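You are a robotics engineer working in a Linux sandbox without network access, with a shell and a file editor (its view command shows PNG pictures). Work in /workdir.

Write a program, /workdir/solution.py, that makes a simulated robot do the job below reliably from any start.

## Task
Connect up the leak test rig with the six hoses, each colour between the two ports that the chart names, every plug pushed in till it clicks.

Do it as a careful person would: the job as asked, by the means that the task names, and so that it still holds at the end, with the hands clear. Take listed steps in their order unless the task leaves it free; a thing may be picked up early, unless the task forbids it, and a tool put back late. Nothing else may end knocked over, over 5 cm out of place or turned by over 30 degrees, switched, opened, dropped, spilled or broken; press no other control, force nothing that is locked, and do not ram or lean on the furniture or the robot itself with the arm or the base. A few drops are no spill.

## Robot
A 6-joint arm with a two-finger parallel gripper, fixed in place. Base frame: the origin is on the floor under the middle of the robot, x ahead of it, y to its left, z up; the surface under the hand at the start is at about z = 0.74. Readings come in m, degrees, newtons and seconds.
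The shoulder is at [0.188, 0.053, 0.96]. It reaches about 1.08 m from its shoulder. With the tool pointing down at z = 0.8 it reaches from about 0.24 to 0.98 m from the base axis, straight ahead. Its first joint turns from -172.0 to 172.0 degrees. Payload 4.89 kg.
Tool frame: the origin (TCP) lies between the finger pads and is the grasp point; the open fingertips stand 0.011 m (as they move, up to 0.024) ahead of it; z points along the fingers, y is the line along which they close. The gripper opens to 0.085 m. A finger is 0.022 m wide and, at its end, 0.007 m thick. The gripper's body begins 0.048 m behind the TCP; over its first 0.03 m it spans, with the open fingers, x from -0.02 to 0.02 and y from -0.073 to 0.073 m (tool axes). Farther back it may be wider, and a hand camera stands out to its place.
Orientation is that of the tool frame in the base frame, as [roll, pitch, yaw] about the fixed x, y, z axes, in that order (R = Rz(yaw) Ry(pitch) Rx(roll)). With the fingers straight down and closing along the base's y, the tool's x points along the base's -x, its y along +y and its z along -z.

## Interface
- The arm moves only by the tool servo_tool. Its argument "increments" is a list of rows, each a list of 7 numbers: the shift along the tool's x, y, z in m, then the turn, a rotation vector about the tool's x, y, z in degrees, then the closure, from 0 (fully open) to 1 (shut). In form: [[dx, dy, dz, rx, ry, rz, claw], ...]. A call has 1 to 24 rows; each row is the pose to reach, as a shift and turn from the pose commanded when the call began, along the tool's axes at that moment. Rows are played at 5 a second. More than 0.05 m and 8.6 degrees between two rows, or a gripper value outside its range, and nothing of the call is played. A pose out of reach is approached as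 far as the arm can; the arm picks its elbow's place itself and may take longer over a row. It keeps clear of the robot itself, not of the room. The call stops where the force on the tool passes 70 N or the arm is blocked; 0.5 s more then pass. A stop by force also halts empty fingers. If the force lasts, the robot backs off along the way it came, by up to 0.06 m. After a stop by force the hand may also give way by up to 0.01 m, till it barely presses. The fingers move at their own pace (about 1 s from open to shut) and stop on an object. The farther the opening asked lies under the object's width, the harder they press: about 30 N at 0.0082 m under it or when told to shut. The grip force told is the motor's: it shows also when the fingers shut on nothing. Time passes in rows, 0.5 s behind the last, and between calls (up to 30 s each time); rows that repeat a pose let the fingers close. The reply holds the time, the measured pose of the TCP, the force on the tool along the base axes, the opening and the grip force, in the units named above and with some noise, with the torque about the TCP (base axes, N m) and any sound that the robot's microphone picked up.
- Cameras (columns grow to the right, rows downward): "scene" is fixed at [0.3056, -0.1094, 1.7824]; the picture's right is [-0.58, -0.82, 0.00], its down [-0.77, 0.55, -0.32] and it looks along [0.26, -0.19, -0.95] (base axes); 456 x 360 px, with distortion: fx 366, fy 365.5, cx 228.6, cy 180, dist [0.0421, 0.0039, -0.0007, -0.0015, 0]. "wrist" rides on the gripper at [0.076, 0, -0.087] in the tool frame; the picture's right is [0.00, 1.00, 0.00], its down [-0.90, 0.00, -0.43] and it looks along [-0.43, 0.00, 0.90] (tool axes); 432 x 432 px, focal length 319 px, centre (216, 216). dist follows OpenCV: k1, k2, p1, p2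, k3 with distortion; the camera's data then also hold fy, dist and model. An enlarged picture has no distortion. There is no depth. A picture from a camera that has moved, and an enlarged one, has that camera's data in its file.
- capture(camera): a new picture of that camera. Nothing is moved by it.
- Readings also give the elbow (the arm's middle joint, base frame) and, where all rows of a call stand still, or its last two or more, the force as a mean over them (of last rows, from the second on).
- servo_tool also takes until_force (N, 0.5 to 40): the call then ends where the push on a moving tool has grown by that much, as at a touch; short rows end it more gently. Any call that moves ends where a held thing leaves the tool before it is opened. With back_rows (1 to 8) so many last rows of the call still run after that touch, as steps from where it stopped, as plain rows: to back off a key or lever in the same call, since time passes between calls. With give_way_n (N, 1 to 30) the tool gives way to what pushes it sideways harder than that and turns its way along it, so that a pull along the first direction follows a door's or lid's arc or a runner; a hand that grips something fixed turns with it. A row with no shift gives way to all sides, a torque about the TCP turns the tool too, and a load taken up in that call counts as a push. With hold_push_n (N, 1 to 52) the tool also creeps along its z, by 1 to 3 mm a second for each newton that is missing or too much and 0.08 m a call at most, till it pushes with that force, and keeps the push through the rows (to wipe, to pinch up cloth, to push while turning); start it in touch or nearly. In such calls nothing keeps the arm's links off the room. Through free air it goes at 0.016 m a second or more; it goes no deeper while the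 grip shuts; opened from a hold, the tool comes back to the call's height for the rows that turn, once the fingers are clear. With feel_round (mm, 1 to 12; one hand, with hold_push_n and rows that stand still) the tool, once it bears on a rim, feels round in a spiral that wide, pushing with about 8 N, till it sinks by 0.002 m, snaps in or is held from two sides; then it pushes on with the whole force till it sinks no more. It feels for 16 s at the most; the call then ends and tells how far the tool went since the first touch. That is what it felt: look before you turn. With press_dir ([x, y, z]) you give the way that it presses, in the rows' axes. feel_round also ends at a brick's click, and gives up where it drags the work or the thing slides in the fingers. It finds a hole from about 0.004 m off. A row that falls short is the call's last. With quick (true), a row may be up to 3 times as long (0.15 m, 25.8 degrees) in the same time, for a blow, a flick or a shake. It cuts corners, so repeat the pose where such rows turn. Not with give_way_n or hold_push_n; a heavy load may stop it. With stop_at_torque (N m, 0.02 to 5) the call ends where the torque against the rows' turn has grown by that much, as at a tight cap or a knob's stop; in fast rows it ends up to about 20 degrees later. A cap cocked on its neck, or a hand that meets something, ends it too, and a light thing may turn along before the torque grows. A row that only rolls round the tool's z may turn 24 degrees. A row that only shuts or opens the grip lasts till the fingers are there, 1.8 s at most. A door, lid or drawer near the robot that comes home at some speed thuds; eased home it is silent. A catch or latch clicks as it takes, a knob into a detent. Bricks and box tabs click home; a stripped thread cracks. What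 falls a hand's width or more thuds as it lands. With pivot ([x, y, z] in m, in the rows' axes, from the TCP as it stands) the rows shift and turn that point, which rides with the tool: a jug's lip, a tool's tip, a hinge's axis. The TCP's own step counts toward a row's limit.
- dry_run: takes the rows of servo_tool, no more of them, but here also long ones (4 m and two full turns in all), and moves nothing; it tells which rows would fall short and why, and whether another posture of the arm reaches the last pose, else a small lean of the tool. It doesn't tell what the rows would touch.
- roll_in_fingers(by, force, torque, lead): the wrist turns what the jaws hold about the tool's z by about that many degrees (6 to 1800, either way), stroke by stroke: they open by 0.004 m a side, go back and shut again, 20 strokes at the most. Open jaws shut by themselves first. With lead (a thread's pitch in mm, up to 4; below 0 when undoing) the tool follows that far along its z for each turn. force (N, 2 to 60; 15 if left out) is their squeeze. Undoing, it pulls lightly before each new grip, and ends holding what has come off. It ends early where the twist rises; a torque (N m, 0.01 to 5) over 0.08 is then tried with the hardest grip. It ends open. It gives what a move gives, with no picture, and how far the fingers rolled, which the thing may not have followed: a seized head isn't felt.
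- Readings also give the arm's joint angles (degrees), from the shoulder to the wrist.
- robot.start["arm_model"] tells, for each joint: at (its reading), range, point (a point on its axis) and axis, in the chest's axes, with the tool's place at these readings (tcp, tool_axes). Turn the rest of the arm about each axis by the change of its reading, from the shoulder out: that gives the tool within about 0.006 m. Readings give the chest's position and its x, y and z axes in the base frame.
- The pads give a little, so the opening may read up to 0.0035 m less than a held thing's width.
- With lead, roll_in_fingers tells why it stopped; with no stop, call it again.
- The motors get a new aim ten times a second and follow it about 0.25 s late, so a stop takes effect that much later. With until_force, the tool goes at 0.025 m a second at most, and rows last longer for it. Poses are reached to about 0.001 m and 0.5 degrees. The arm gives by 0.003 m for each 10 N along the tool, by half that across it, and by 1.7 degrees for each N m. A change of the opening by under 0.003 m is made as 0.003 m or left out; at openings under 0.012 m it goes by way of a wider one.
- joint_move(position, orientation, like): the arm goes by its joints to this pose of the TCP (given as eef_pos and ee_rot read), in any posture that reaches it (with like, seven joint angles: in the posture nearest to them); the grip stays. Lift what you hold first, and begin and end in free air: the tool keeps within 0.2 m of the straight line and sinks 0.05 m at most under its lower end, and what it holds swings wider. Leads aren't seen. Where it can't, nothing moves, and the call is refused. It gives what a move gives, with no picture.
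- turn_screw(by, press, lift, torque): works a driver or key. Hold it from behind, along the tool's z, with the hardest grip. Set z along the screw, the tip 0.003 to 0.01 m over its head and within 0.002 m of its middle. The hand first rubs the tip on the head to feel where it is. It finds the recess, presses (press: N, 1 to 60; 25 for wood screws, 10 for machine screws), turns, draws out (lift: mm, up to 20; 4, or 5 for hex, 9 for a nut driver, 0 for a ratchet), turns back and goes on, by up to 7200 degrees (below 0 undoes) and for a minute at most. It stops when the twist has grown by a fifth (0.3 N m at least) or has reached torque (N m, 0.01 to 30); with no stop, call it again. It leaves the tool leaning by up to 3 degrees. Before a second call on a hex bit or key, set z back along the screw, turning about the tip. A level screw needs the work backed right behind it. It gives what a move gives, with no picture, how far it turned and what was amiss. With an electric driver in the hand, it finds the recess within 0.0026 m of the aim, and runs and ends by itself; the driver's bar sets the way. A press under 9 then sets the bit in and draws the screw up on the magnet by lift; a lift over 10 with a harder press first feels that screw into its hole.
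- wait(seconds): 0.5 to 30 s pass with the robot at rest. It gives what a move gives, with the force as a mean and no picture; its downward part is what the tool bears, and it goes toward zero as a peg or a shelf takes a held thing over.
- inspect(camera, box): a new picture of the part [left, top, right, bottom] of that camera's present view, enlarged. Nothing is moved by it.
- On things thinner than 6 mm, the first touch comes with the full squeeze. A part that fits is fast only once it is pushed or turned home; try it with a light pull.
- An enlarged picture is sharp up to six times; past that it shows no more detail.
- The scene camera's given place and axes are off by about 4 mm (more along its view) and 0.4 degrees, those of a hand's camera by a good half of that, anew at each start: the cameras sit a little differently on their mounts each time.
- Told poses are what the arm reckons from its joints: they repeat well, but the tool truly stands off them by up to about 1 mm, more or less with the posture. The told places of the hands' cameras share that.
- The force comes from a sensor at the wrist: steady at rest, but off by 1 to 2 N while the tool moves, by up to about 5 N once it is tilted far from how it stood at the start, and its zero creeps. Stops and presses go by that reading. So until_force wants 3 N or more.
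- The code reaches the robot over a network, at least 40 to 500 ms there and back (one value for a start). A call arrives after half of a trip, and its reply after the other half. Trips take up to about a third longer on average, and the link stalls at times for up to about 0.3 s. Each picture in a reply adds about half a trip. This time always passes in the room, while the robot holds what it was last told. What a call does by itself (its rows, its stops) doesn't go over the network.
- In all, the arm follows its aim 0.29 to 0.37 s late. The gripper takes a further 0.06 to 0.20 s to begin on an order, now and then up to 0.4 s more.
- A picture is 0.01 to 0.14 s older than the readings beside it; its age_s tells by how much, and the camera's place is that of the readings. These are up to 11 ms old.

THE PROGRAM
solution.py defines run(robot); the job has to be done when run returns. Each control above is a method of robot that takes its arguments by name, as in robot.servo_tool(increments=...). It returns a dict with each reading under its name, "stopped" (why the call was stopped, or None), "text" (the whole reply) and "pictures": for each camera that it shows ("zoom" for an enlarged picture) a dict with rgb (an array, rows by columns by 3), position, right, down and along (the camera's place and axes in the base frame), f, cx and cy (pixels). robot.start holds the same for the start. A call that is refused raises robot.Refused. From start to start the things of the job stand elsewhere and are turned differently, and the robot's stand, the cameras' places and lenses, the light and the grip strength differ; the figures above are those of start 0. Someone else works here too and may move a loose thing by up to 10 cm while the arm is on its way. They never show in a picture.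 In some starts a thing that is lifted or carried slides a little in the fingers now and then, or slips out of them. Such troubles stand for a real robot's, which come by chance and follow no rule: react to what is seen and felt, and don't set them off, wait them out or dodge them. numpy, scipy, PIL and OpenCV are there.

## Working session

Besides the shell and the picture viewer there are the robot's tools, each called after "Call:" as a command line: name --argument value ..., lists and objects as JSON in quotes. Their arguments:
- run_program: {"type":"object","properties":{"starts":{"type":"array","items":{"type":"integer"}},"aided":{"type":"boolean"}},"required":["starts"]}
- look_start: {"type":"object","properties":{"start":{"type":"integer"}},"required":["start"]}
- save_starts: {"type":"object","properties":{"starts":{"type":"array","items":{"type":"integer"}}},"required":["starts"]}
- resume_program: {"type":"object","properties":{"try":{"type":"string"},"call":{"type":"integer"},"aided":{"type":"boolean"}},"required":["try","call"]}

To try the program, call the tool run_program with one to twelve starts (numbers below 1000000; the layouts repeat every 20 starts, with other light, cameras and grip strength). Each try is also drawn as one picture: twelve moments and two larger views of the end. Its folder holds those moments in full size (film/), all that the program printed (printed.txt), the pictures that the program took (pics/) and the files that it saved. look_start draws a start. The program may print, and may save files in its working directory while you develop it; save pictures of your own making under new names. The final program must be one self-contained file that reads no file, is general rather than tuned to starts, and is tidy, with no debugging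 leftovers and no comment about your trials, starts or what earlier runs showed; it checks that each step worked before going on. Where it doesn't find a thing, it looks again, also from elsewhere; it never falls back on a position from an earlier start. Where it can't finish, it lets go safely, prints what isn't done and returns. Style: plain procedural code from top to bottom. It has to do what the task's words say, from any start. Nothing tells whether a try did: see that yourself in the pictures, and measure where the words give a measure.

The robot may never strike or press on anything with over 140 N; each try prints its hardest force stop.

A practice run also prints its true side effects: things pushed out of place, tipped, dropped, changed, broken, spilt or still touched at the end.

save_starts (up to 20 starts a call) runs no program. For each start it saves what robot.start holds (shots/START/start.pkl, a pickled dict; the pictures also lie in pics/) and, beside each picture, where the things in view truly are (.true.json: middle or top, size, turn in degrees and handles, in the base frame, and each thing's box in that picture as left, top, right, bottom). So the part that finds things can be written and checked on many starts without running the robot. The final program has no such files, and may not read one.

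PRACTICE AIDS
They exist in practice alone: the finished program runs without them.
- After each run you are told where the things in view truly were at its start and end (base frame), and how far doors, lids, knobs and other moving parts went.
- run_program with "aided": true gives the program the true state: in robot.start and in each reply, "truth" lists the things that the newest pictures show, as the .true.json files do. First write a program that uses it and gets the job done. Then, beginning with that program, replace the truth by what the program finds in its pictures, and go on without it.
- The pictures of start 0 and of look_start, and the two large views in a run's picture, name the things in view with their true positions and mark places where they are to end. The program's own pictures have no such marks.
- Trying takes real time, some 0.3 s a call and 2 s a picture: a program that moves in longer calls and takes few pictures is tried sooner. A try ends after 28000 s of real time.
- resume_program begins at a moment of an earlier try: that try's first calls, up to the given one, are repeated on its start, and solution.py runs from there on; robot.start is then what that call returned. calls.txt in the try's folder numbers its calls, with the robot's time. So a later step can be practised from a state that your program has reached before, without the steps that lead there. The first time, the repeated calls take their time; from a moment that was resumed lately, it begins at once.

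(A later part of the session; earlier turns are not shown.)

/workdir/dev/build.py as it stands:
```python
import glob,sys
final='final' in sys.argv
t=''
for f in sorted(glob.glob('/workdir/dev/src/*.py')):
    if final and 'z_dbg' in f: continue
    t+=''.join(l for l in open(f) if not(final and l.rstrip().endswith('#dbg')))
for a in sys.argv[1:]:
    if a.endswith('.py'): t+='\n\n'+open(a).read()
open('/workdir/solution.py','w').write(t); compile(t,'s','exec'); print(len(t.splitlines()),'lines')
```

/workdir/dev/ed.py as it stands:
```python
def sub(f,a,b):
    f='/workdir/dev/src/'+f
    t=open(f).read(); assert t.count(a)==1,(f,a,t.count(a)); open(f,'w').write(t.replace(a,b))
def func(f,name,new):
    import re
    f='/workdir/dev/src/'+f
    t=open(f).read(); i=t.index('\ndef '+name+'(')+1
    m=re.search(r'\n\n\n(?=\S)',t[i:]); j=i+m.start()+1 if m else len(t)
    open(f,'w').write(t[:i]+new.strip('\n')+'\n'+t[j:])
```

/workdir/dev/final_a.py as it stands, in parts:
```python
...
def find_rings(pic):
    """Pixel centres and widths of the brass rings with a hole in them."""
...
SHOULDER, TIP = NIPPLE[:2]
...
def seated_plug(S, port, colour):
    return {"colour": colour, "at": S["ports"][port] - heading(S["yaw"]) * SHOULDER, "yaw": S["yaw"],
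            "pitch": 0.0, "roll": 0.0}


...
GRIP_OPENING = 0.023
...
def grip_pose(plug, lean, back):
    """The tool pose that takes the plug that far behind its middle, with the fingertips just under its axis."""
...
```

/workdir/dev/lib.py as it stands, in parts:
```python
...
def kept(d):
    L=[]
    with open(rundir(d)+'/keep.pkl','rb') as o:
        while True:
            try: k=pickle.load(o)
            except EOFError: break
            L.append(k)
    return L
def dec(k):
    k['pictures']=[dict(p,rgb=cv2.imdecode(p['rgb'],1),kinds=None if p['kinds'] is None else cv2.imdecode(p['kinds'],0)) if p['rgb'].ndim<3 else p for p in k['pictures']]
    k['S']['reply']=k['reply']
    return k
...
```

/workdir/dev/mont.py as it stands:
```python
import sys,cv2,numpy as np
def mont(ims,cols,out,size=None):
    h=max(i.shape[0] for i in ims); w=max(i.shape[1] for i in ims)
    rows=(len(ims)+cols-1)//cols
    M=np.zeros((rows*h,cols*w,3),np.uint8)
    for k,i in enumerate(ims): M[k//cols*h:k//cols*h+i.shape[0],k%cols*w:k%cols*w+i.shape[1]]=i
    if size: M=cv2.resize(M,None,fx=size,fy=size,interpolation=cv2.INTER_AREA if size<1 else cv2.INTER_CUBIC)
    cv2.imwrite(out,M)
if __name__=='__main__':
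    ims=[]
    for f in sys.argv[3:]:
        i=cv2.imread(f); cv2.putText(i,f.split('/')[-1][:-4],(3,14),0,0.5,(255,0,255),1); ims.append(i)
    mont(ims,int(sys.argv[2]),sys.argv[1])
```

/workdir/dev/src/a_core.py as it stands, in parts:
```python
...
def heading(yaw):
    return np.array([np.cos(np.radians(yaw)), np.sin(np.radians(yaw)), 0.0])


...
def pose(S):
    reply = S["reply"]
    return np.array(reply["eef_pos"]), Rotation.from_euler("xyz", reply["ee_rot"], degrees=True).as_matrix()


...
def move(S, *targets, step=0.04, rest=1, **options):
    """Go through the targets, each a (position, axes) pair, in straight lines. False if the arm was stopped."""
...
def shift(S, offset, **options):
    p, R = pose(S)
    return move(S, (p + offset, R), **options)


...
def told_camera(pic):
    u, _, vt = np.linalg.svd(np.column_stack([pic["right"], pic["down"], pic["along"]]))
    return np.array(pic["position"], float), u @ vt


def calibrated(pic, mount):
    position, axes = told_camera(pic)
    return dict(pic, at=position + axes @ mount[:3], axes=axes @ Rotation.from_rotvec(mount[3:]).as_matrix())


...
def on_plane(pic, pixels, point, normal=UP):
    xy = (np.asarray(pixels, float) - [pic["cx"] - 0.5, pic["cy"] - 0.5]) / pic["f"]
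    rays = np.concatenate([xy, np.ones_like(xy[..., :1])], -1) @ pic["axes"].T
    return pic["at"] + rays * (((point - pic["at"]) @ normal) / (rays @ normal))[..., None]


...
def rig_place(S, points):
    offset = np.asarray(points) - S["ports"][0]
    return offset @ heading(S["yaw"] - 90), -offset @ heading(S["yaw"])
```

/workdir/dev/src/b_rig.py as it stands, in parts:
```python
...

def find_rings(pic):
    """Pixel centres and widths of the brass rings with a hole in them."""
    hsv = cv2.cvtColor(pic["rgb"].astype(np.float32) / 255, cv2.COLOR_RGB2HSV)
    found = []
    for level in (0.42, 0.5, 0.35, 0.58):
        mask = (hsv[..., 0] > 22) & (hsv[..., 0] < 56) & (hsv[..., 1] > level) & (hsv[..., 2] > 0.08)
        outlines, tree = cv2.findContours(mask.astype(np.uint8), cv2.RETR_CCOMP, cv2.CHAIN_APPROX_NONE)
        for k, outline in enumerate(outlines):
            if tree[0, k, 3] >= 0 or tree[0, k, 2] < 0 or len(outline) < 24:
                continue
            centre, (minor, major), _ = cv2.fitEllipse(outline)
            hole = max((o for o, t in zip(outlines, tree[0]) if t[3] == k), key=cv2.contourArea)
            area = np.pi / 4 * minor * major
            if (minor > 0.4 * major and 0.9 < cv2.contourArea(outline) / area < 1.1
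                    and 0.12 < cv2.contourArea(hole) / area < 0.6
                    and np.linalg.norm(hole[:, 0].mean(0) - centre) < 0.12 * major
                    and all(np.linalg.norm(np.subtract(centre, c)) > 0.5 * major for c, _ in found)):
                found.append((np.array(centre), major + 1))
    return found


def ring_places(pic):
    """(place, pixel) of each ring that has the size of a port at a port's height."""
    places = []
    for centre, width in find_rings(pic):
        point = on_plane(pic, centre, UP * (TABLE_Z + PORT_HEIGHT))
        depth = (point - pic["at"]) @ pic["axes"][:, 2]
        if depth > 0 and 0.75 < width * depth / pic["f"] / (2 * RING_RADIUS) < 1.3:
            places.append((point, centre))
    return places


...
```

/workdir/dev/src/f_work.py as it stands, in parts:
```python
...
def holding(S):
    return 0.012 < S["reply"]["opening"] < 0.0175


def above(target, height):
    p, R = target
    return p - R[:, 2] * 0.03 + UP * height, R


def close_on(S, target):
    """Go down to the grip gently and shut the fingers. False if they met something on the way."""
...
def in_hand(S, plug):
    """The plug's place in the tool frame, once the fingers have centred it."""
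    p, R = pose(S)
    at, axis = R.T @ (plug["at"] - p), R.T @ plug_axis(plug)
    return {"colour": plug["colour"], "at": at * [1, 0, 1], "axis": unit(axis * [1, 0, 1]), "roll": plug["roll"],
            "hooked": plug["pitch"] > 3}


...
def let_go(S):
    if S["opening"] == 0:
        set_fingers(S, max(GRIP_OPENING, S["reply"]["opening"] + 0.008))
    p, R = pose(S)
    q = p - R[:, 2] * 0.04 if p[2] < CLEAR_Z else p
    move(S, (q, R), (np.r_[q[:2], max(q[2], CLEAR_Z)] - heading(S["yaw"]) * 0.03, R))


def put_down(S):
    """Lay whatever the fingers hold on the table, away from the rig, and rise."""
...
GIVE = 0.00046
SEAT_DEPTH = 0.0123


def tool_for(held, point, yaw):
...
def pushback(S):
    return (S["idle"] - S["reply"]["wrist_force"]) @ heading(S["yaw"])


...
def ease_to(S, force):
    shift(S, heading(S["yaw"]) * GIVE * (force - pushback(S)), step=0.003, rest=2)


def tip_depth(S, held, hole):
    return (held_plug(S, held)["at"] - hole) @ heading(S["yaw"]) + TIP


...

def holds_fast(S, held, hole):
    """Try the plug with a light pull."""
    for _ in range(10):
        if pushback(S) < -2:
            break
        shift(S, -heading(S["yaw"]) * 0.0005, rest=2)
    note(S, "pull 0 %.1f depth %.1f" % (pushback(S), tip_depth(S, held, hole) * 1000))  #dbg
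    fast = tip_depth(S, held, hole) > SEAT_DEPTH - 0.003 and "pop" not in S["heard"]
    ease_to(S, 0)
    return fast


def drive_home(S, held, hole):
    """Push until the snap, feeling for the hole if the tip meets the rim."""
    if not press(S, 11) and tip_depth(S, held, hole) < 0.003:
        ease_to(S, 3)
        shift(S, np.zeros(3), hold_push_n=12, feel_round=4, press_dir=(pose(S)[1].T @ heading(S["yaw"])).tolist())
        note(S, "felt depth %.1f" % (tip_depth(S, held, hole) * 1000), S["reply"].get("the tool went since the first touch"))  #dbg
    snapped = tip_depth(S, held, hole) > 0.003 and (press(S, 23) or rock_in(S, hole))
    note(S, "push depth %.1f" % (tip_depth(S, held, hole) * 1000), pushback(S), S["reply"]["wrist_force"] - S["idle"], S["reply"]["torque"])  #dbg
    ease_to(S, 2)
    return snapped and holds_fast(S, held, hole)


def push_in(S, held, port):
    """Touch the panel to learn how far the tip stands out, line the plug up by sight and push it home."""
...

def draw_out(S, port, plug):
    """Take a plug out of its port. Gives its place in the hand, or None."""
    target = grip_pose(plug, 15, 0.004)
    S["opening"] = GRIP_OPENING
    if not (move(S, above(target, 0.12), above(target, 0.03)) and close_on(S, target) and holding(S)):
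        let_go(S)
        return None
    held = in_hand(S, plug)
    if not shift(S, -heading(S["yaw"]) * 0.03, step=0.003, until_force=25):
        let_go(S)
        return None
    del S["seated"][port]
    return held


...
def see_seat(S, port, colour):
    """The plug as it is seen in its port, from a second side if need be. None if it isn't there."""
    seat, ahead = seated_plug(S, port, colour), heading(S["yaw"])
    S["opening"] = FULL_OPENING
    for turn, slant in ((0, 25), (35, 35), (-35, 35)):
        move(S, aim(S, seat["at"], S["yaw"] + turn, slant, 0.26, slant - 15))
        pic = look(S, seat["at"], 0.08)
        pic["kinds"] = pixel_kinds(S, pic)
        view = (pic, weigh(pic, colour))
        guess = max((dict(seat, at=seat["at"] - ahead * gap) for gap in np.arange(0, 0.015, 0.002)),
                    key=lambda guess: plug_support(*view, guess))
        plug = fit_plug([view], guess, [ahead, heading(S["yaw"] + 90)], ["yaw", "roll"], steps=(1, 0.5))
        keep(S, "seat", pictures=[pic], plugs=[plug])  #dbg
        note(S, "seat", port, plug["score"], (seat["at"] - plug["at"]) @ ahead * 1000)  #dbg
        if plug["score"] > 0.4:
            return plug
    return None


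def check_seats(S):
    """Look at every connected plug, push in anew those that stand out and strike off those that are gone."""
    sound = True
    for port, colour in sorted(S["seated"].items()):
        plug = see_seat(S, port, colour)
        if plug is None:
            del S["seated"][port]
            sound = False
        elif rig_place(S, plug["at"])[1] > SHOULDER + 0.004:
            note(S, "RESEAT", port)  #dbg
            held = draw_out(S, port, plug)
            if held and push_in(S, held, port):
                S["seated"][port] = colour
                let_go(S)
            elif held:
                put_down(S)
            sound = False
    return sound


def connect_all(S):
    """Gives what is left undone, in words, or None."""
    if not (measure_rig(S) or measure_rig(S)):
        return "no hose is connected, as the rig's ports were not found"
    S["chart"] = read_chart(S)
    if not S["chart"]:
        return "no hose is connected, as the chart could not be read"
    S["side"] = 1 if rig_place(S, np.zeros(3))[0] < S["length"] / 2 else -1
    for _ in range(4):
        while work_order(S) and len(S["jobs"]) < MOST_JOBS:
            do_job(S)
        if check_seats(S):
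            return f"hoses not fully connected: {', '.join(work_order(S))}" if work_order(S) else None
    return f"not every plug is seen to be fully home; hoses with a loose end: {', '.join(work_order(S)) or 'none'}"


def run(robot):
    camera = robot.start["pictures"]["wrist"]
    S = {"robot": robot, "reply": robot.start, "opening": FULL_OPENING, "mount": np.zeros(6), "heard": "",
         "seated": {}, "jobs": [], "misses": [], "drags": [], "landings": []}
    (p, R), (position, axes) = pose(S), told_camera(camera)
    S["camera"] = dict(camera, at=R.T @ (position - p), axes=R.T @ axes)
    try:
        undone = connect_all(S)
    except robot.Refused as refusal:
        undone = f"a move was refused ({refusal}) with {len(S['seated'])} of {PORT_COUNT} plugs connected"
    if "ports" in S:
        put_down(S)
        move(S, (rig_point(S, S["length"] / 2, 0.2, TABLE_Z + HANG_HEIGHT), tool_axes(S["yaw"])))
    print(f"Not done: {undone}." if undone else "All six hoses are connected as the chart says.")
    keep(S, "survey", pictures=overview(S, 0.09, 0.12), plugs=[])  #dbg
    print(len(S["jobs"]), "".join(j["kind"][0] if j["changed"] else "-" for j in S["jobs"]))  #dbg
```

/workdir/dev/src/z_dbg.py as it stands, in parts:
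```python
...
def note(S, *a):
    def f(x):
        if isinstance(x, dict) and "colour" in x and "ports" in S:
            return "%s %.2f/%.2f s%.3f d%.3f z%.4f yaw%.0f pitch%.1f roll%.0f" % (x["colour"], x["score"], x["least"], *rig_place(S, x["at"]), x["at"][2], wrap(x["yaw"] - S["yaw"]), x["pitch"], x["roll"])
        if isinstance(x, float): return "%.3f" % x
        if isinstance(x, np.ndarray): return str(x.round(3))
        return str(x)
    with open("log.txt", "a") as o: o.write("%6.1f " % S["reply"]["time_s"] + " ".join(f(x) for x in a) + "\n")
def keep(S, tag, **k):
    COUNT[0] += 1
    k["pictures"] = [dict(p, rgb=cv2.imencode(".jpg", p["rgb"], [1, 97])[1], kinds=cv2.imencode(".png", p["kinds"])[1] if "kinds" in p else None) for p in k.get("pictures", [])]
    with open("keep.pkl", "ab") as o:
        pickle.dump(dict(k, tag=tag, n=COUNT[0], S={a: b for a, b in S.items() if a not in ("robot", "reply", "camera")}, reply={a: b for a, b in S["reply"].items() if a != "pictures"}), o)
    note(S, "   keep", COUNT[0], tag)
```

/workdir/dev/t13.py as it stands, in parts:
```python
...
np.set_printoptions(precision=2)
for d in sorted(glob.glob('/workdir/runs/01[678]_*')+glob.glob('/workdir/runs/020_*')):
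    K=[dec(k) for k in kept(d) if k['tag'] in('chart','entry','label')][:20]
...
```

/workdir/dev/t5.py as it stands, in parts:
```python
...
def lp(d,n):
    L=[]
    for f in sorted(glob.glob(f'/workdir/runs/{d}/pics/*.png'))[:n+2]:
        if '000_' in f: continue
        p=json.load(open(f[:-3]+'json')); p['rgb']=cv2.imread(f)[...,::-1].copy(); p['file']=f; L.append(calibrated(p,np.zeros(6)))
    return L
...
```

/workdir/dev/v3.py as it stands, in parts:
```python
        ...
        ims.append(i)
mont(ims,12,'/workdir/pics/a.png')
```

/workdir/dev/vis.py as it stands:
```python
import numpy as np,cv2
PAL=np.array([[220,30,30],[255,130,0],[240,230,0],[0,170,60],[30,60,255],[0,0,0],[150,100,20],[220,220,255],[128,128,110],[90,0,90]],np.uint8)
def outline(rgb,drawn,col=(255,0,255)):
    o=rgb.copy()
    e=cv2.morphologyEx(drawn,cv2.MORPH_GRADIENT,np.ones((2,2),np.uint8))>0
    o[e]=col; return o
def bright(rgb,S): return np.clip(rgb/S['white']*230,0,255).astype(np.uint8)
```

```bash
cd /workdir/dev; grep -B7 -A4 "ACT 5 18" /workdir/runs/019_start20/log.txt | cut -c1-110; python3 - <<'E'
from ed import *
sub('f_work.py','SEAT_DEPTH = 0.0123\n','SEAT_DEPTH = 0.0123\nTEST_PULL = 4.5\n')
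func('f_work.py','holds_fast','''
def holds_fast(S, held, hole):
    """Try the plug with a light pull."""
    ease_to(S, 2)
    for _ in range(14):
        if pushback(S) < -TEST_PULL:
            break
        shift(S, -heading(S["yaw"]) * 0.0005, rest=2)
    note(S, "pull 0 %.1f depth %.1f" % (pushback(S), tip_depth(S, held, hole) * 1000))  #dbg
    return pushback(S) < -TEST_PULL and tip_depth(S, held, hole) > SEAT_DEPTH - 0.003


def push_to_stop(S):
    """Push a plug that has clicked right up to its stop, then take the force off by degrees."""
    for force in (8, 17, 17, 9, 3, 0):
        ease_to(S, force)
        note(S, "stop", force, pushback(S), pose(S)[0] @ heading(S["yaw"]) * 1000)  #dbg
''')
sub('f_work.py','''    ease_to(S, 2)
    return snapped and holds_fast(S, held, hole)
''','''    if snapped and holds_fast(S, held, hole):
        push_to_stop(S)
        return True
    ease_to(S, 0)
    return False
''')
func('f_work.py','draw_out','''
def take_seated(S, plug):
    """Shut the fingers on a plug in its port, having noted the force that the wrist reads with the hand free."""
    target = grip_pose(plug, 15, 0.004)
    S["opening"] = GRIP_OPENING
    if not move(S, above(target, 0.12), above(target, 0.03), rest=3):
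        return False
    S["idle"] = np.array(S["reply"]["wrist_force"])
    return close_on(S, target) and holding(S)


def draw_out(S, port, plug):
    """Take a plug out of its port. Gives its place in the hand, or None."""
    held = in_hand(S, plug) if take_seated(S, plug) else None
    if held and shift(S, -heading(S["yaw"]) * 0.03, step=0.003, until_force=25):
        del S["seated"][port]
        return held
    let_go(S)
    return None
''')
func('f_work.py','check_seats','''
def seat_again(S, port, plug):
    """Draw a plug that stands well out of its port, and push it in anew."""
    held = draw_out(S, port, plug)
    if held and push_in(S, held, port):
        S["seated"][port] = plug["colour"]
        let_go(S)
    elif held:
        put_down(S)


def check_seats(S):
    """Look at every connected plug, and put right or strike off those that aren't home. True if all were."""
    plugs = {port: see_seat(S, port, colour) for port, colour in sorted(S["seated"].items())}
    gaps = {port: rig_place(S, plug["at"])[1] - SHOULDER for port, plug in plugs.items() if plug}
    sound = True
    for port, plug in plugs.items():
        if plug is None:
            del S["seated"][port]
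        elif gaps[port] > 0.0045:
            note(S, "RESEAT", port)  #dbg
            seat_again(S, port, plug)
        elif gaps[port] > np.median(list(gaps.values())) + 0.0007 and port not in S["pressed"]:
            note(S, "REPRESS", port)  #dbg
            S["pressed"].append(port)
            if take_seated(S, plug):
                push_to_stop(S)
            let_go(S)
        else:
            continue
        sound = False
    return sound
''')
sub('f_work.py','["yaw", "roll"], steps=(1, 0.5))','["yaw", "roll"], steps=(1, 0.5, 0.25))')
sub('f_work.py','"drags": [], "landings": []}','"drags": [], "landings": [], "pressed": []}')
sub('f_work.py','    for _ in range(4):\n        while work_order','    for _ in range(6):\n        while work_order')
E
cat > x7.py <<'E'
def run(robot):
    K=[]
    with open("/workdir/runs/018_start21/keep.pkl","rb") as o:
        while True:
            try: K.append(pickle.load(o))
            except EOFError: break
    S=dict(K[-1]["S"],robot=robot,pressed=[])
    S["reply"]=robot.wait(seconds=0.5); camera=robot.capture(camera="wrist")["pictures"]["wrist"]
    (p, R), (position, axes) = pose(S), told_camera(camera)
    S["camera"] = dict(camera, at=R.T @ (position - p), axes=R.T @ axes)
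    for _ in range(3):
        if check_seats(S): break
    ahead=heading(S["yaw"])
    for port in (1,2,7):
        take_seated(S,seated_plug(S,port,"blue")); p0=pose(S)[0]; out=[]; S["heard"]=""
        for _ in range(16):
            shift(S,-ahead*0.0005,rest=2); out.append("%.1f/%.1f"%(-pushback(S),(p0-pose(S)[0])@ahead*1000))
        print(port,*out,S["heard"])
        let_go(S)
E
python3 build.py x7.py
```

```text
3088.0    mv 10 {'until_force': 4} [0.6941, -0.2312, 0.8002] [-0.2, 0.8, 0.9] 0.023  
3088.0 down [-0.404  0.377 -0.053]
3089.8    mv 2 {} [0.694, -0.2309, 0.8002] [0.1, 1.3, 0.5] 0.016  
3089.8 shut 0.016 36.900
3091.7    mv 5 {} [0.6949, -0.2304, 0.8005] [-25.2, 1.1, 4.7] 0.016  
3093.4    mv 4 {} [0.6948, -0.2304, 0.8003] [-17.0, 1.9, 2.6] 0.016  
3094.9    mv 3 {} [0.6948, -0.2304, 0.8003] [-16.9, 1.7, 2.6] 0.016  
3094.9 ACT 5 18 16.599 0.800 
3096.8    mv 5 {} [0.6943, -0.2305, 0.8001] [3.4, 1.2, 0.6] 0.016  
3098.3    mv 3 {} [0.6943, -0.2305, 0.8001] [-0.1, 1.1, 0.8] 0.016  
3099.8    mv 3 {} [0.6943, -0.2305, 0.8002] [0.1, 0.9, 0.8] 0.016  
3099.8 ACT 5 0 -0.400 0.300 
1378 lines
```

Call:
resume_program --try "018_start21" --call 1485 --aided true

```text
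start 21: the program ran to its end; ended at 2906 s after 171 calls; force stops 0; side effects: none; picture: runs/023_start21/film.png
truly, at the start (base frame, m): red hose middle [0.291, 0.677, 0.744]; red hose plug middle [0.389, 0.728, 0.747], turned -79.0 degrees; red hose plug middle [0.4, 0.665, 0.747], turned -79.0 degrees; yellow hose middle [0.422, 0.537, 0.744]; yellow hose plug middle [0.505, 0.605, 0.747], turned -70.0 degrees; yellow hose plug middle [0.535, 0.548, 0.747], turned -68.0 degrees; blue hose middle [0.148, 0.707, 0.744]; blue hose plug middle [0.219, 0.791, 0.747], turned -57.0 degrees; blue hose plug middle [0.254, 0.737, 0.747], turned -57.0 degrees; green hose middle [0.334, 0.554, 0.746]; green hose plug middle [0.43, 0.606, 0.747], turned -77.0 degrees; green hose plug middle [0.441, 0.553, 0.748], turned -74.0 degrees; orange hose middle [0.52, 0.277, 0.744]; orange hose plug middle [0.557, 0.381, 0.747], turned -37.0 degrees; orange hose plug middle [0.608, 0.342, 0.747], turned -37.0 degrees; black hose middle [0.571, 0.374, 0.75]
truly, at the end (base frame, m): red hose middle [0.33, 0.67, 0.768]; red hose plug middle [0.346, 0.796, 0.78], turned -44.0 degrees; red hose plug middle [0.454, 0.688, 0.78], turned -46.0 degrees; yellow hose middle [0.364, 0.63, 0.762]; yellow hose plug middle [0.383, 0.749, 0.777], turned -43.0 degrees; yellow hose plug middle [0.481, 0.661, 0.78], turned -46.0 degrees; blue hose middle [0.425, 0.58, 0.765]; blue hose plug middle [0.411, 0.72, 0.779], turned -36.0 degrees; blue hose plug middle [0.563, 0.579, 0.78], turned -47.0 degrees; green hose middle [0.479, 0.512, 0.761]; green hose plug middle [0.522, 0.619, 0.78], turned -44.0 degrees; green hose plug middle [0.585, 0.547, 0.778], turned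 -47.0 degrees; orange hose middle [0.586, 0.41, 0.77]; orange hose plug middle [0.617, 0.525, 0.78], turned -44.0 degrees; orange hose plug middle [0.699, 0.443, 0.78], turned -45.0 degrees; black hose middle [0.619, 0.377, 0.77]
1 -1.0/0.0 2.3/0.0 2.3/0.0 5.2/0.0 5.4/0.0 8.3/0.1 8.3/0.1 8.2/0.1 8.8/1.1 8.3/2.1 9.0/2.2 9.1/2.2 8.6/3.5 8.4/3.5 2.1/6.6 2.5/6.9 
2 -0.5/0.0 3.4/0.1 3.5/0.1 6.4/0.1 6.5/0.1 9.0/0.2 9.2/0.2 9.2/1.4 9.2/1.5 9.4/2.2 9.2/2.2 8.7/3.1 8.8/3.1 2.1/6.4 3.2/6.5 3.2/7.7 
7 -0.4/0.0 3.1/0.0 3.0/0.0 6.6/0.1 6.4/0.1 8.8/0.3 8.8/0.3 8.9/1.2 8.7/1.2 8.8/1.2 8.2/2.5 8.3/2.5 8.6/3.7 8.6/3.7 2.1/6.9 2.2/6.9
```

```bash
cp /workdir/dev/final_a.py /workdir/solution.py; grep -E " seat [0-9]" /workdir/runs/023_start21/log.txt | awk '{printf "%s:%s ", $3, $5} $3==11{print ""}'; grep -E "REPRESS|RESEAT| stop " /workdir/runs/023_start21/log.txt
```

```text
0:1.250 1:3.250 2:2.250 3:1.250 4:1.750 5:1.500 6:2.500 7:1.500 8:1.250 9:2.250 10:1.250 11:1.500 
0:1.750 1:2.000 2:2.250 3:1.250 4:1.500 5:1.250 6:1.750 7:1.750 8:1.250 9:2.000 10:1.750 11:1.750 
2686.3 REPRESS 1
2700.3 stop 8 11.031 792.435
2701.7 stop 17 16.546 792.788
2703.0 stop 17 16.688 792.788
2704.5 stop 9 7.778 792.717
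2705.9 stop 3 0.919 792.576
2707.2 stop 0 -2.333 792.435
2710.3 REPRESS 2
2722.1 stop 8 9.475 793.357
2723.6 stop 17 19.374 793.498
2724.9 stop 17 16.263 793.569
2726.5 stop 9 7.495 793.357
2727.8 stop 3 0.283 793.215
2729.2 stop 0 0.283 793.215
2732.7 REPRESS 6
2745.2 stop 8 13.364 792.736
2746.5 stop 17 17.183 792.878
2747.8 stop 17 17.041 792.878
2749.4 stop 9 3.677 792.666
2750.7 stop 3 3.818 792.666
2752.0 stop 0 -3.111 792.524
2755.1 REPRESS 9
2767.3 stop 8 10.677 793.030
2768.6 stop 17 18.809 793.313
2769.9 stop 17 16.122 793.242
2771.5 stop 9 7.424 793.100
2772.8 stop 3 0.283 792.959
2774.2 stop 0 0.353 792.959
```

```bash
cd /workdir/dev; python3 build.py
```

```text
1357 lines
```

Call:
run_program --starts '[215,208,214,212]'

```text
start 215: the program ran to its end; ended at 2056 s after 1132 calls; force stops 0; side effects: none; picture: runs/024_start215/film.png
truly, at the start (base frame, m): red hose middle [0.564, -0.059, 0.744]; red hose plug middle [0.671, -0.069, 0.747], turned -112.0 degrees; red hose plug middle [0.658, -0.114, 0.747], turned -104.0 degrees; yellow hose middle [0.583, -0.371, 0.747]; yellow hose plug middle [0.667, -0.299, 0.747], turned -66.0 degrees; yellow hose plug middle [0.692, -0.359, 0.748], turned -67.0 degrees; blue hose middle [0.49, 0.116, 0.746]; blue hose plug middle [0.591, 0.098, 0.749], turned 90.0 degrees; blue hose plug middle [0.576, 0.069, 0.747], turned 50.0 degrees; green hose middle [0.495, -0.203, 0.744]; green hose plug middle [0.601, -0.175, 0.747], turned -92.0 degrees; green hose plug middle [0.599, -0.238, 0.747], turned -92.0 degrees; orange hose middle [0.557, -0.557, 0.744]; orange hose plug middle [0.667, -0.547, 0.747], turned -102.0 degrees; orange hose plug middle [0.653, -0.61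, 0.747], turned -102.0 degrees; black hose middle [0.539, -0.39, 0.746]
truly, at the end (base frame, m): red hose middle [0.608, -0.057, 0.765]; red hose plug middle [0.707, 0.019, 0.78], turned -90.0 degrees; red hose plug middle [0.708, -0.135, 0.78], turned -90.0 degrees; yellow hose middle [0.606, -0.104, 0.765]; yellow hose plug middle [0.707, -0.039, 0.78], turned -89.0 degrees; yellow hose plug middle [0.707, -0.173, 0.78], turned -90.0 degrees; blue hose middle [0.616, -0.183, 0.773]; blue hose plug middle [0.708, -0.288, 0.78], turned 89.0 degrees; blue hose plug middle [0.707, -0.077, 0.78], turned 91.0 degrees; green hose middle [0.603, -0.276, 0.771]; green hose plug middle [0.708, -0.231, 0.78], turned -90.0 degrees; green hose plug middle [0.707, -0.326, 0.78], turned -92.0 degrees; orange hose middle [0.605, -0.421, 0.766]; orange hose plug middle [0.708, -0.365, 0.78], turned -89.0 degrees; orange hose plug middle [0.708, -0.481, 0.78], turned -90.0 degrees; black hose middle [0.604, -0.47, 0.767]
All six hoses are connected as the chart says.
21 pccccp-f-f--fcccccccc

start 208: the program ran to its end; ended at 1818 s after 1031 calls; force stops 0; side effects: none; picture: runs/024_start208/film.png
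truly, at the start (base frame, m): red hose middle [0.592, 0.126, 0.746]; red hose plug middle [0.683, 0.183, 0.747], turned -74.0 degrees; red hose plug middle [0.699, 0.143, 0.747], turned -66.0 degrees; yellow hose middle [0.618, -0.064, 0.744]; yellow hose plug middle [0.722, -0.029, 0.747], turned -88.0 degrees; yellow hose plug middle [0.724, -0.093, 0.747], turned -88.0 degrees; blue hose middle [0.511, 0.21, 0.744]; blue hose plug middle [0.609, 0.255, 0.747], turned -82.0 degrees; blue hose plug middle [0.618, 0.21, 0.747], turned -73.0 degrees; green hose middle [0.608, 0.08, 0.746]; green hose plug middle [0.708, 0.043, 0.748], turned -126.0 degrees; green hose plug middle [0.687, 0.009, 0.747], turned -116.0 degrees; orange hose middle [0.508, -0.207, 0.745]; orange hose plug middle [0.615, -0.176, 0.747], turned -90.0 degrees; orange hose plug middle [0.612, -0.241, 0.748], turned -91.0 degrees; black hose middle [0.623, -0.221, 0.744]
truly, at the end (base frame, m): red hose middle [0.659, 0.192, 0.766]; red hose plug middle [0.757, 0.115, 0.78], turned 89.0 degrees; red hose plug middle [0.757, 0.269, 0.78], turned 91.0 degrees; yellow hose middle [0.655, 0.146, 0.768]; yellow hose plug middle [0.757, 0.211, 0.78], turned -90.0 degrees; yellow hose plug middle [0.757, 0.077, 0.78], turned -91.0 degrees; blue hose middle [0.665, 0.069, 0.773]; blue hose plug middle [0.757, 0.173, 0.78], turned -89.0 degrees; blue hose plug middle [0.757, -0.038, 0.78], turned -91.0 degrees; green hose middle [0.654, -0.027, 0.769]; green hose plug middle [0.757, 0.019, 0.78], turned -90.0 degrees; green hose plug middle [0.757, -0.077, 0.78], turned -90.0 degrees; orange hose middle [0.655, -0.171, 0.763]; orange hose plug middle [0.757, -0.115, 0.78], turned -90.0 degrees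; orange hose plug middle [0.757, -0.231, 0.78], turned -90.0 degrees; black hose middle [0.654, -0.22, 0.766]
All six hoses are connected as the chart says.
17 ppcffcccccccpcccc

start 214: the program ran to its end; ended at 1668 s after 963 calls; force stops 0; side effects: none; picture: runs/024_start214/film.png
truly, at the start (base frame, m): red hose middle [0.692, -0.118, 0.744]; red hose plug middle [0.766, -0.037, 0.747], turned -59.0 degrees; red hose plug middle [0.795, -0.081, 0.747], turned -54.0 degrees; yellow hose middle [0.666, -0.297, 0.744]; yellow hose plug middle [0.769, -0.255, 0.747], turned -84.0 degrees; yellow hose plug middle [0.774, -0.323, 0.747], turned -87.0 degrees; blue hose middle [0.729, 0.029, 0.744]; blue hose plug middle [0.831, 0.069, 0.747], turned -85.0 degrees; blue hose plug middle [0.836, 0.006, 0.747], turned -85.0 degrees; green hose middle [0.714, -0.262, 0.749]; green hose plug middle [0.816, -0.314, 0.747], turned 80.0 degrees; green hose plug middle [0.822, -0.228, 0.747], turned 90.0 degrees; orange hose middle [0.624, -0.529, 0.744]; orange hose plug middle [0.735, -0.525, 0.747], turned -105.0 degrees; orange hose plug middle [0.718, -0.587, 0.747], turned -105.0 degrees; black hose middle [0.627, -0.429, 0.744]
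truly, at the end (base frame, m): red hose middle [0.758, -0.058, 0.766]; red hose plug middle [0.857, 0.019, 0.78], turned -89.0 degrees; red hose plug middle [0.857, -0.135, 0.78], turned -90.0 degrees; yellow hose middle [0.756, -0.104, 0.768]; yellow hose plug middle [0.857, -0.039, 0.78], turned -90.0 degrees; yellow hose plug middle [0.857, -0.172, 0.78], turned -92.0 degrees; blue hose middle [0.765, -0.182, 0.771]; blue hose plug middle [0.857, -0.078, 0.78], turned -89.0 degrees; blue hose plug middle [0.857, -0.289, 0.78], turned -91.0 degrees; green hose middle [0.753, -0.279, 0.774]; green hose plug middle [0.857, -0.327, 0.78], turned 89.0 degrees; green hose plug middle [0.857, -0.231, 0.78], turned 90.0 degrees; orange hose middle [0.755, -0.421, 0.764]; orange hose plug middle [0.857, -0.365, 0.78], turned -90.0 degrees; orange hose plug middle [0.857, -0.481, 0.78], turned -91.0 degrees; black hose middle [0.754, -0.47, 0.768]
All six hoses are connected as the chart says.
15 pccpccccpcccccc

start 212: the program crashed; ended at 233 s after 158 calls; force stops 0; side effects: none; picture: runs/024_start212/film.png
truly, at the start (base frame, m): red hose middle [0.45, 0.474, 0.744]; red hose plug middle [0.534, 0.55, 0.747], turned -71.0 degrees; red hose plug middle [0.555, 0.49, 0.747], turned -71.0 degrees; yellow hose middle [0.647, 0.313, 0.744]; yellow hose plug middle [0.722, 0.395, 0.747], turned -61.0 degrees; yellow hose plug middle [0.753, 0.339, 0.747], turned -61.0 degrees; blue hose middle [0.348, 0.492, 0.744]; blue hose plug middle [0.422, 0.573, 0.747], turned -59.0 degrees; blue hose plug middle [0.455, 0.518, 0.747], turned -59.0 degrees; green hose middle [0.504, 0.354, 0.744]; green hose plug middle [0.599, 0.41, 0.747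], turned -76.0 degrees; green hose plug middle [0.614, 0.348, 0.747], turned -76.0 degrees; orange hose middle [0.768, 0.134, 0.744]; orange hose plug middle [0.861, 0.185, 0.747], turned -79.0 degrees; orange hose plug middle [0.88, 0.13, 0.747], turned -77.0 degrees; black hose middle [0.647, 0.277, 0.748]
truly, at the end (base frame, m): red hose middle [0.45, 0.474, 0.744]; red hose plug middle [0.534, 0.55, 0.747], turned -71.0 degrees; red hose plug middle [0.555, 0.49, 0.747], turned -71.0 degrees; yellow hose middle [0.647, 0.313, 0.744]; yellow hose plug middle [0.722, 0.395, 0.747], turned -61.0 degrees; yellow hose plug middle [0.753, 0.339, 0.747], turned -61.0 degrees; blue hose middle [0.348, 0.492, 0.744]; blue hose plug middle [0.422, 0.573, 0.747], turned -59.0 degrees; blue hose plug middle [0.455, 0.518, 0.747], turned -59.0 degrees; green hose middle [0.504, 0.354, 0.744]; green hose plug middle [0.599, 0.41, 0.747], turned -76.0 degrees; green hose plug middle [0.614, 0.348, 0.747], turned -76.0 degrees; orange hose middle [0.768, 0.134, 0.744]; orange hose plug middle [0.861, 0.185, 0.747], turned -79.0 degrees; orange hose plug middle [0.88, 0.13, 0.747], turned -77.0 degrees; black hose middle [0.647, 0.277, 0.748]
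Not done: no hose is connected, as the rig's ports were not found.
Traceback (most recent call last):
  File "solution.py", line 1336, in run
    keep(S, "survey", pictures=overview(S, 0.09, 0.12), plugs=[])  #dbg
                               ~~~~~~~~^^^^^^^^^^^^^^^
  File "solution.py", line 603, in overview
    places = np.linspace(-ends, S["length"] + ends, 4) + 0.02 * (len(S["jobs"]) % 3 - 1)
                                ~^^^^^^^^^^
KeyError: 'length'
```

```bash
cd /workdir/dev; R=024_start215,024_start208,024_start214,024_start212; python3 sm.py $R -f | cut -c1-300; for r in 215 208 214 212; do f=/workdir/runs/024_start$r/log.txt; grep " pull 0" $f | awk '{printf "%s ", $4}'; echo; grep " stop " $f | awk '$3==8{a=$5} $3==17&&$4>m{m=$4} $3==0{printf "%.1f/%.0f/%.0f ", $5-a, m, $4; m=0}'; echo; grep -cE "REPRESS|RESEAT" $f; done
```

```text
== 024_start215
adjust 49 0.641 [ 0.889 -0.772 -0.468 -0.233 -2.991 -3.585] [0.72 0.02 0.78] 0.066 0.538
names 0 3 8 10 4 1 7 5 2 6 11 9 min -0.84 margin 1.76 white 223.0 210.0 199.0
#48 connect blue: 0.90/0.88 s-0.053 d0.148 z0.7475 yaw-40 pitch-3.0 roll6 c0.28 c0.27 !down11.687 MISSED 
#51 free blue: DRAG [-0.077 0.231] [-0.021 0.314]
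#52 connect blue: 0.90/0.88 s-0.005 d0.223 z0.7485 yaw-35 pitch-3.5 roll2 c0.26 c0.26 !down10.921 MISSED 
#55 free blue: DRAG [-0.021 0.307] [0.119 0.307]
#56 connect blue: 0.91/0.89 s0.132 d0.223 z0.7478 yaw-33 pitch-5.0 roll-12 c0.31 c0.28 !down12.193 MISSED 
#59 park blue: 0.81/0.79 s0.104 d0.219 z0.7483 yaw10 pitch5.5 roll-38 c0.52 MISSED 
#61 free blue: DRAG [0.078 0.303] [-0.062 0.297]
seats 0.87/1.0 0.93/1.0 0.89/1.2 0.85/1.2 0.89/1.5 0.91/1.0 0.80/1.2 0.84/1.5 0.83/1.8 0.87/1.0 0.90/1.5 0.88/1.2
== 024_start208
adjust 47 0.551 [-1.001 1.186 3.272 0.781 0.104 -0.198] [0.77 0.268 0.782] -0.011 0.538
names 0 3 8 10 4 1 7 5 2 6 11 9 min -0.93 margin 1.65 white 221.0 209.0 192.0
#33 free red: DRAG [0.01 0.094] [0.063 0.179]
#34 free red: RELAY  !POP LAND 0 [0.1 0.2] UNHOOK  | h0.70(-2.9,-1.3,-1.3,p3) t-0.5 | h0.74(-0.0,-0.2,-1.0,p0) S p12.6 pull-7.2
seats 0.87/1.5 0.92/1.5 0.91/1.5 0.86/1.2 0.88/1.5 0.92/1.5 0.82/1.2 0.84/1.0 0.87/1.5 0.87/1.0 0.90/1.2 0.88/1.2
== 024_start214
adjust 50 0.574 [ 0.219 -0.227 -0.859 -1.386 4.161 7.797] [0.869 0.019 0.781] -0.016 0.538
names 0 3 8 10 4 1 7 5 2 6 11 9 min -0.71 margin 1.56 white 215.0 209.0 198.0
seats 0.86/1.2 0.94/1.0 0.87/1.0 0.89/1.2 0.88/1.0 0.92/1.0 0.78/1.2 0.77/0.8 0.90/0.8 0.88/0.8 0.88/0.8 0.87/0.5
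== 024_start212
seats
-5.8 -6.4 -5.9 -5.1 -6.3 -6.8 -5.5 -6.8 -6.8 -6.4 -5.6 -5.5 
-0.1/19/0 -0.3/20/-3 -0.2/19/-2 -0.2/20/1 -0.1/18/-0 0.1/22/2 -0.2/18/-2 1.2/19/-3 -0.4/20/0 -0.2/19/0 -0.2/19/-2 -0.2/17/1 
0
-6.7 -7.2 -5.1 -6.4 -5.8 -6.5 -6.1 -7.0 -5.0 -7.3 -7.3 -5.5 -5.2 
-0.3/19/0 0.1/20/1 -0.1/18/0 -0.1/20/0 -0.2/18/1 0.2/19/-0 -0.5/19/-3 -0.4/18/-2 -0.2/19/-2 -0.3/18/-3 -0.3/17/1 -0.2/18/-3 -0.2/19/-2 
0
-8.6 -6.0 -4.5 -8.4 -6.9 -4.6 -4.5 -5.2 -6.5 -4.5 -4.6 -5.7 
-0.4/17/-2 -0.2/19/-1 -0.1/21/1 -0.2/17/1 -0.2/19/0 -0.1/19/3 0.0/21/1 -0.1/22/0 -0.2/22/1 -0.1/18/1 -0.2/21/1 -0.3/18/3 
0


0
```

```bash
cd /workdir/dev; D=/workdir/runs/024_start212; head -14 $D/log.txt | cut -c1-120; python3 - <<'E'
from lib import *
import json,re
D='/workdir/runs/024_start212'
F=sorted(glob.glob(D+'/pics/*.png'),key=lambda f:int(re.search(r'/(\d+)_',f)[1])); print(len(F),[f.split('/')[-1][:-4] for f in F[:26]])
ims=[]
for f in F[:24]:
    im=cv2.imread(f); 
    if 'scene' not in f:
        for c,w in find_rings({'rgb':im[...,::-1].copy()}): cv2.circle(im,tuple(int(x) for x in c),int(w),(255,0,255),1)
        im=np.ascontiguousarray(im[::-1,::-1])
    cv2.putText(im,f.split('/')[-1][:-4],(3,20),0,0.7,(0,0,255),2); ims.append(im)
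mont(ims,6,'/workdir/pics/a.png',0.58)
E
```

```text
   2.5    mv 7 {} [0.4024, 0.2966, 0.9999] [0.8, 0.5, 1.1] 0.085  
   5.1    mv 8 {} [0.4528, 0.5403, 0.933] [-0.3, -0.3, -0.2] 0.085  
   8.4    mv 11 {} [0.7298, 0.267, 0.9337] [0.2, 0.9, 0.1] 0.085  
  11.8    mv 11 {} [0.4532, 0.5383, 0.9344] [0.0, 0.6, 0.1] 0.085  
  16.1    mv 16 {} [0.864, 0.1298, 0.9335] [-0.4, 0.2, 0.2] 0.085  
  20.5    mv 16 {} [0.454, 0.5395, 0.9358] [0.0, -0.3, 0.0] 0.085  
  24.8    mv 16 {} [0.8646, 0.1303, 0.9306] [-0.6, -0.2, -0.4] 0.085  
  27.7    mv 9 {} [0.6517, 0.3415, 0.9351] [0.0, -0.2, -0.5] 0.085  
  29.2    mv 2 {} [0.6518, 0.341, 0.9331] [0.0, 0.1, 0.5] 0.085  
  32.3    mv 10 {} [0.3328, 0.3728, 1.0004] [0.0, -0.5, 0.4] 0.085  
  34.8    mv 7 {} [0.4526, 0.5413, 0.9335] [0.3, -0.6, 0.1] 0.085  
  37.3    mv 7 {} [0.6172, 0.3744, 0.9343] [0.5, 0.5, -0.2] 0.085  
  39.7    mv 7 {} [0.453, 0.5394, 0.9334] [0.0, -0.2, 0.7] 0.085  
  42.6    mv 9 {} [0.661, 0.3333, 0.9342] [0.1, -0.4, 0.2] 0.085  
82 ['001_scene', '157_wrist', '173_wrist', '087_wrist', '184_zoom', '125_wrist', '155_wrist', '180_wrist', '118_wrist', '040_wrist', '060_wrist', '159_wrist', '067_wrist', '000_scene', '052_wrist', '134_wrist', '182_wrist', '141_zoom', '109_wrist', '143_wrist', '168_wrist', '085_wrist', '097_zoom', '077_wrist', '148_wrist', '082_wrist']
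```

View /workdir/pics/a.png

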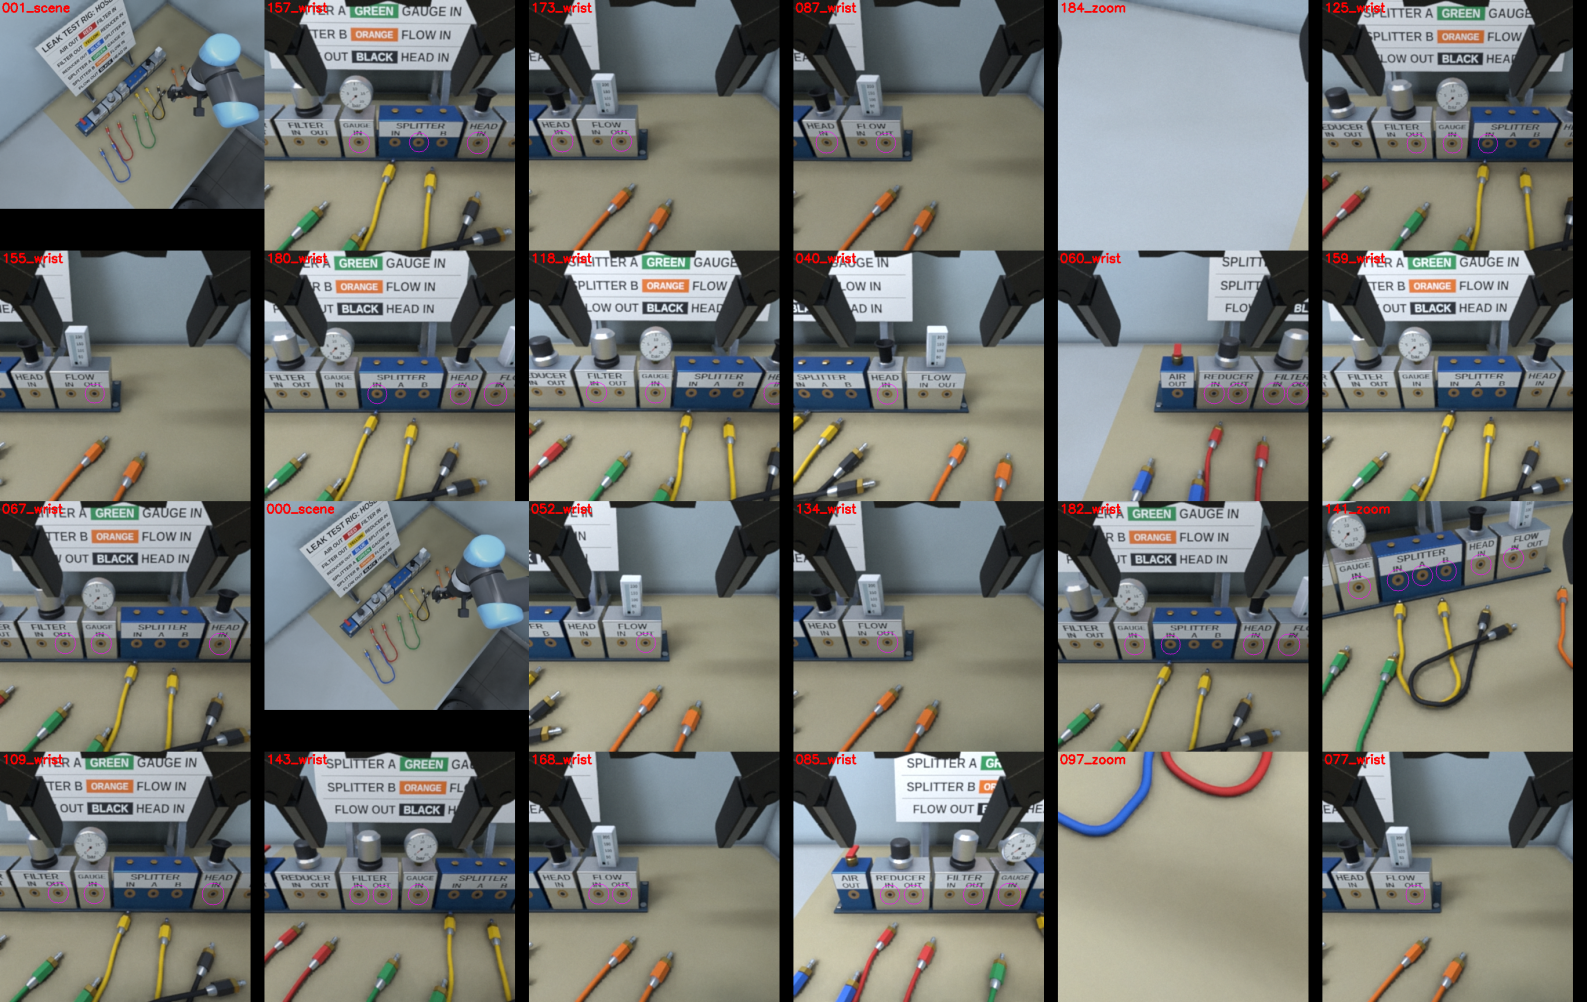

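```bash
cd /workdir/dev; cat > t14.py <<'E'
from lib import *
import lib,json,re,inspect
src=open('/workdir/dev/src/b_rig.py').read()
src=src[src.index('def find_rings'):src.index('def ring_places')]
def variant(*subs):
    s=src
    for a,b in subs: assert a in s,a; s=s.replace(a,b)
    g=dict(lib.__dict__); exec(s,g); return g['find_rings']
lv=('(0.42, 0.5, 0.35, 0.58)','(0.42, 0.5, 0.35, 0.58, 0.28, 0.66, 0.21)')
wb=('pic["rgb"].astype(np.float32) / 255','(pic["rgb"] / np.percentile(pic["rgb"], 97, axis=(0, 1)).clip(1)).astype(np.float32)')
V={'old':variant(),'lv':variant(lv),'wb':variant(wb),'both':variant(lv,wb)}
def load(f):
    j=json.load(open(f[:-4]+'.json')); j['rgb']=cv2.imread(f)[...,::-1].copy(); return calibrated(j,np.zeros(6))
D='/workdir/runs/024_start212'
for kind in('wrist','zoom'):
    P=[load(f) for f in sorted(glob.glob(D+'/pics/*_%s.png'%kind))]
    for n,v in V.items():
        lib.find_rings=v; Q=np.array([q for p in P for q,_ in ring_places(p)])
        S={'ports':np.array([[0.531,0.629,0.78]]),'yaw':45.0}; a,o=rig_place(S,Q); s=np.array([0,.058,.096,.154,.192,.250,.308,.346,.384,.442,.500,.538])
        ok=(np.abs(o)<0.015); print(kind,n,np.bincount(np.abs(a[ok,None]-s).argmin(1),minlength=12),'false',(~ok).sum())
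tot={n:[] for n in V}
for d in sorted(glob.glob('/workdir/runs/01[678]_*')+glob.glob('/workdir/runs/020_*')):
    K=kept(d); k=dec([k for k in K if k['tag']=='cal'][0]); H=[dec(k) for k in K if k['tag'] in('hand','hand2')]
    for n,v in V.items():
        lib.find_rings=v; Q=np.array([q for p in k['pictures'] for q,_ in ring_places(p)]); dd=np.linalg.norm(Q[:,None]-k['row'],axis=2).min(1)
        e=[min([np.linalg.norm(on_plane(h['pictures'][0],c,h['hole'],heading(h['S']['yaw']))-h['hole']) for c,_ in v(h['pictures'][0])]+[1]) for h in H if h['tag']=='hand2']
        tot[n].append(((dd<0.016).sum(),(dd>=0.016).sum(),sum(x>0.004 for x in e),np.median(e)*1000,np.max([x for x in e if x<0.004])*1000))
for n in V: t=np.array(tot[n]); print(n,t.min(0),t.mean(0),t.max(0))
E
python3 t14.py
```

```text
wrist old [ 0 10 16 18 26 29 12  2  1 27 13 18] false 0
wrist lv [19 28 35 41 42 33 33 30 32 38 23 20] false 0
wrist wb [15 26 27 40 42 33 33 17 23 26 11 11] false 0
wrist both [19 28 35 41 42 33 33 30 32 38 23 20] false 0
zoom old [3 4 4 3 2 3 3 3 2 4 4 2] false 0
zoom lv [5 4 4 3 2 3 3 3 3 4 4 4] false 0
zoom wb [5 4 4 3 2 3 3 3 2 2 2 1] false 0
zoom both [5 4 4 3 2 3 3 3 3 4 4 4] false 0
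old [47.      0.      0.      0.1603  0.3069] [49.4762  0.4762  0.1905  0.2363  0.612 ] [51.      2.      1.      0.3748  2.0333]
lv [48.      0.      0.      0.1603  0.3069] [49.5714  0.6667  0.1905  0.2363  0.612 ] [51.      2.      1.      0.3748  2.0333]
wb [47.      0.      0.      0.155   0.2863] [49.4762  0.381   0.1905  0.2356  0.6138] [51.      1.      1.      0.3782  2.0523]
both [48.      0.      0.      0.155   0.2863] [49.5714  0.6667  0.1905  0.2356  0.6138] [51.      2.      1.      0.3782  2.0523]
```

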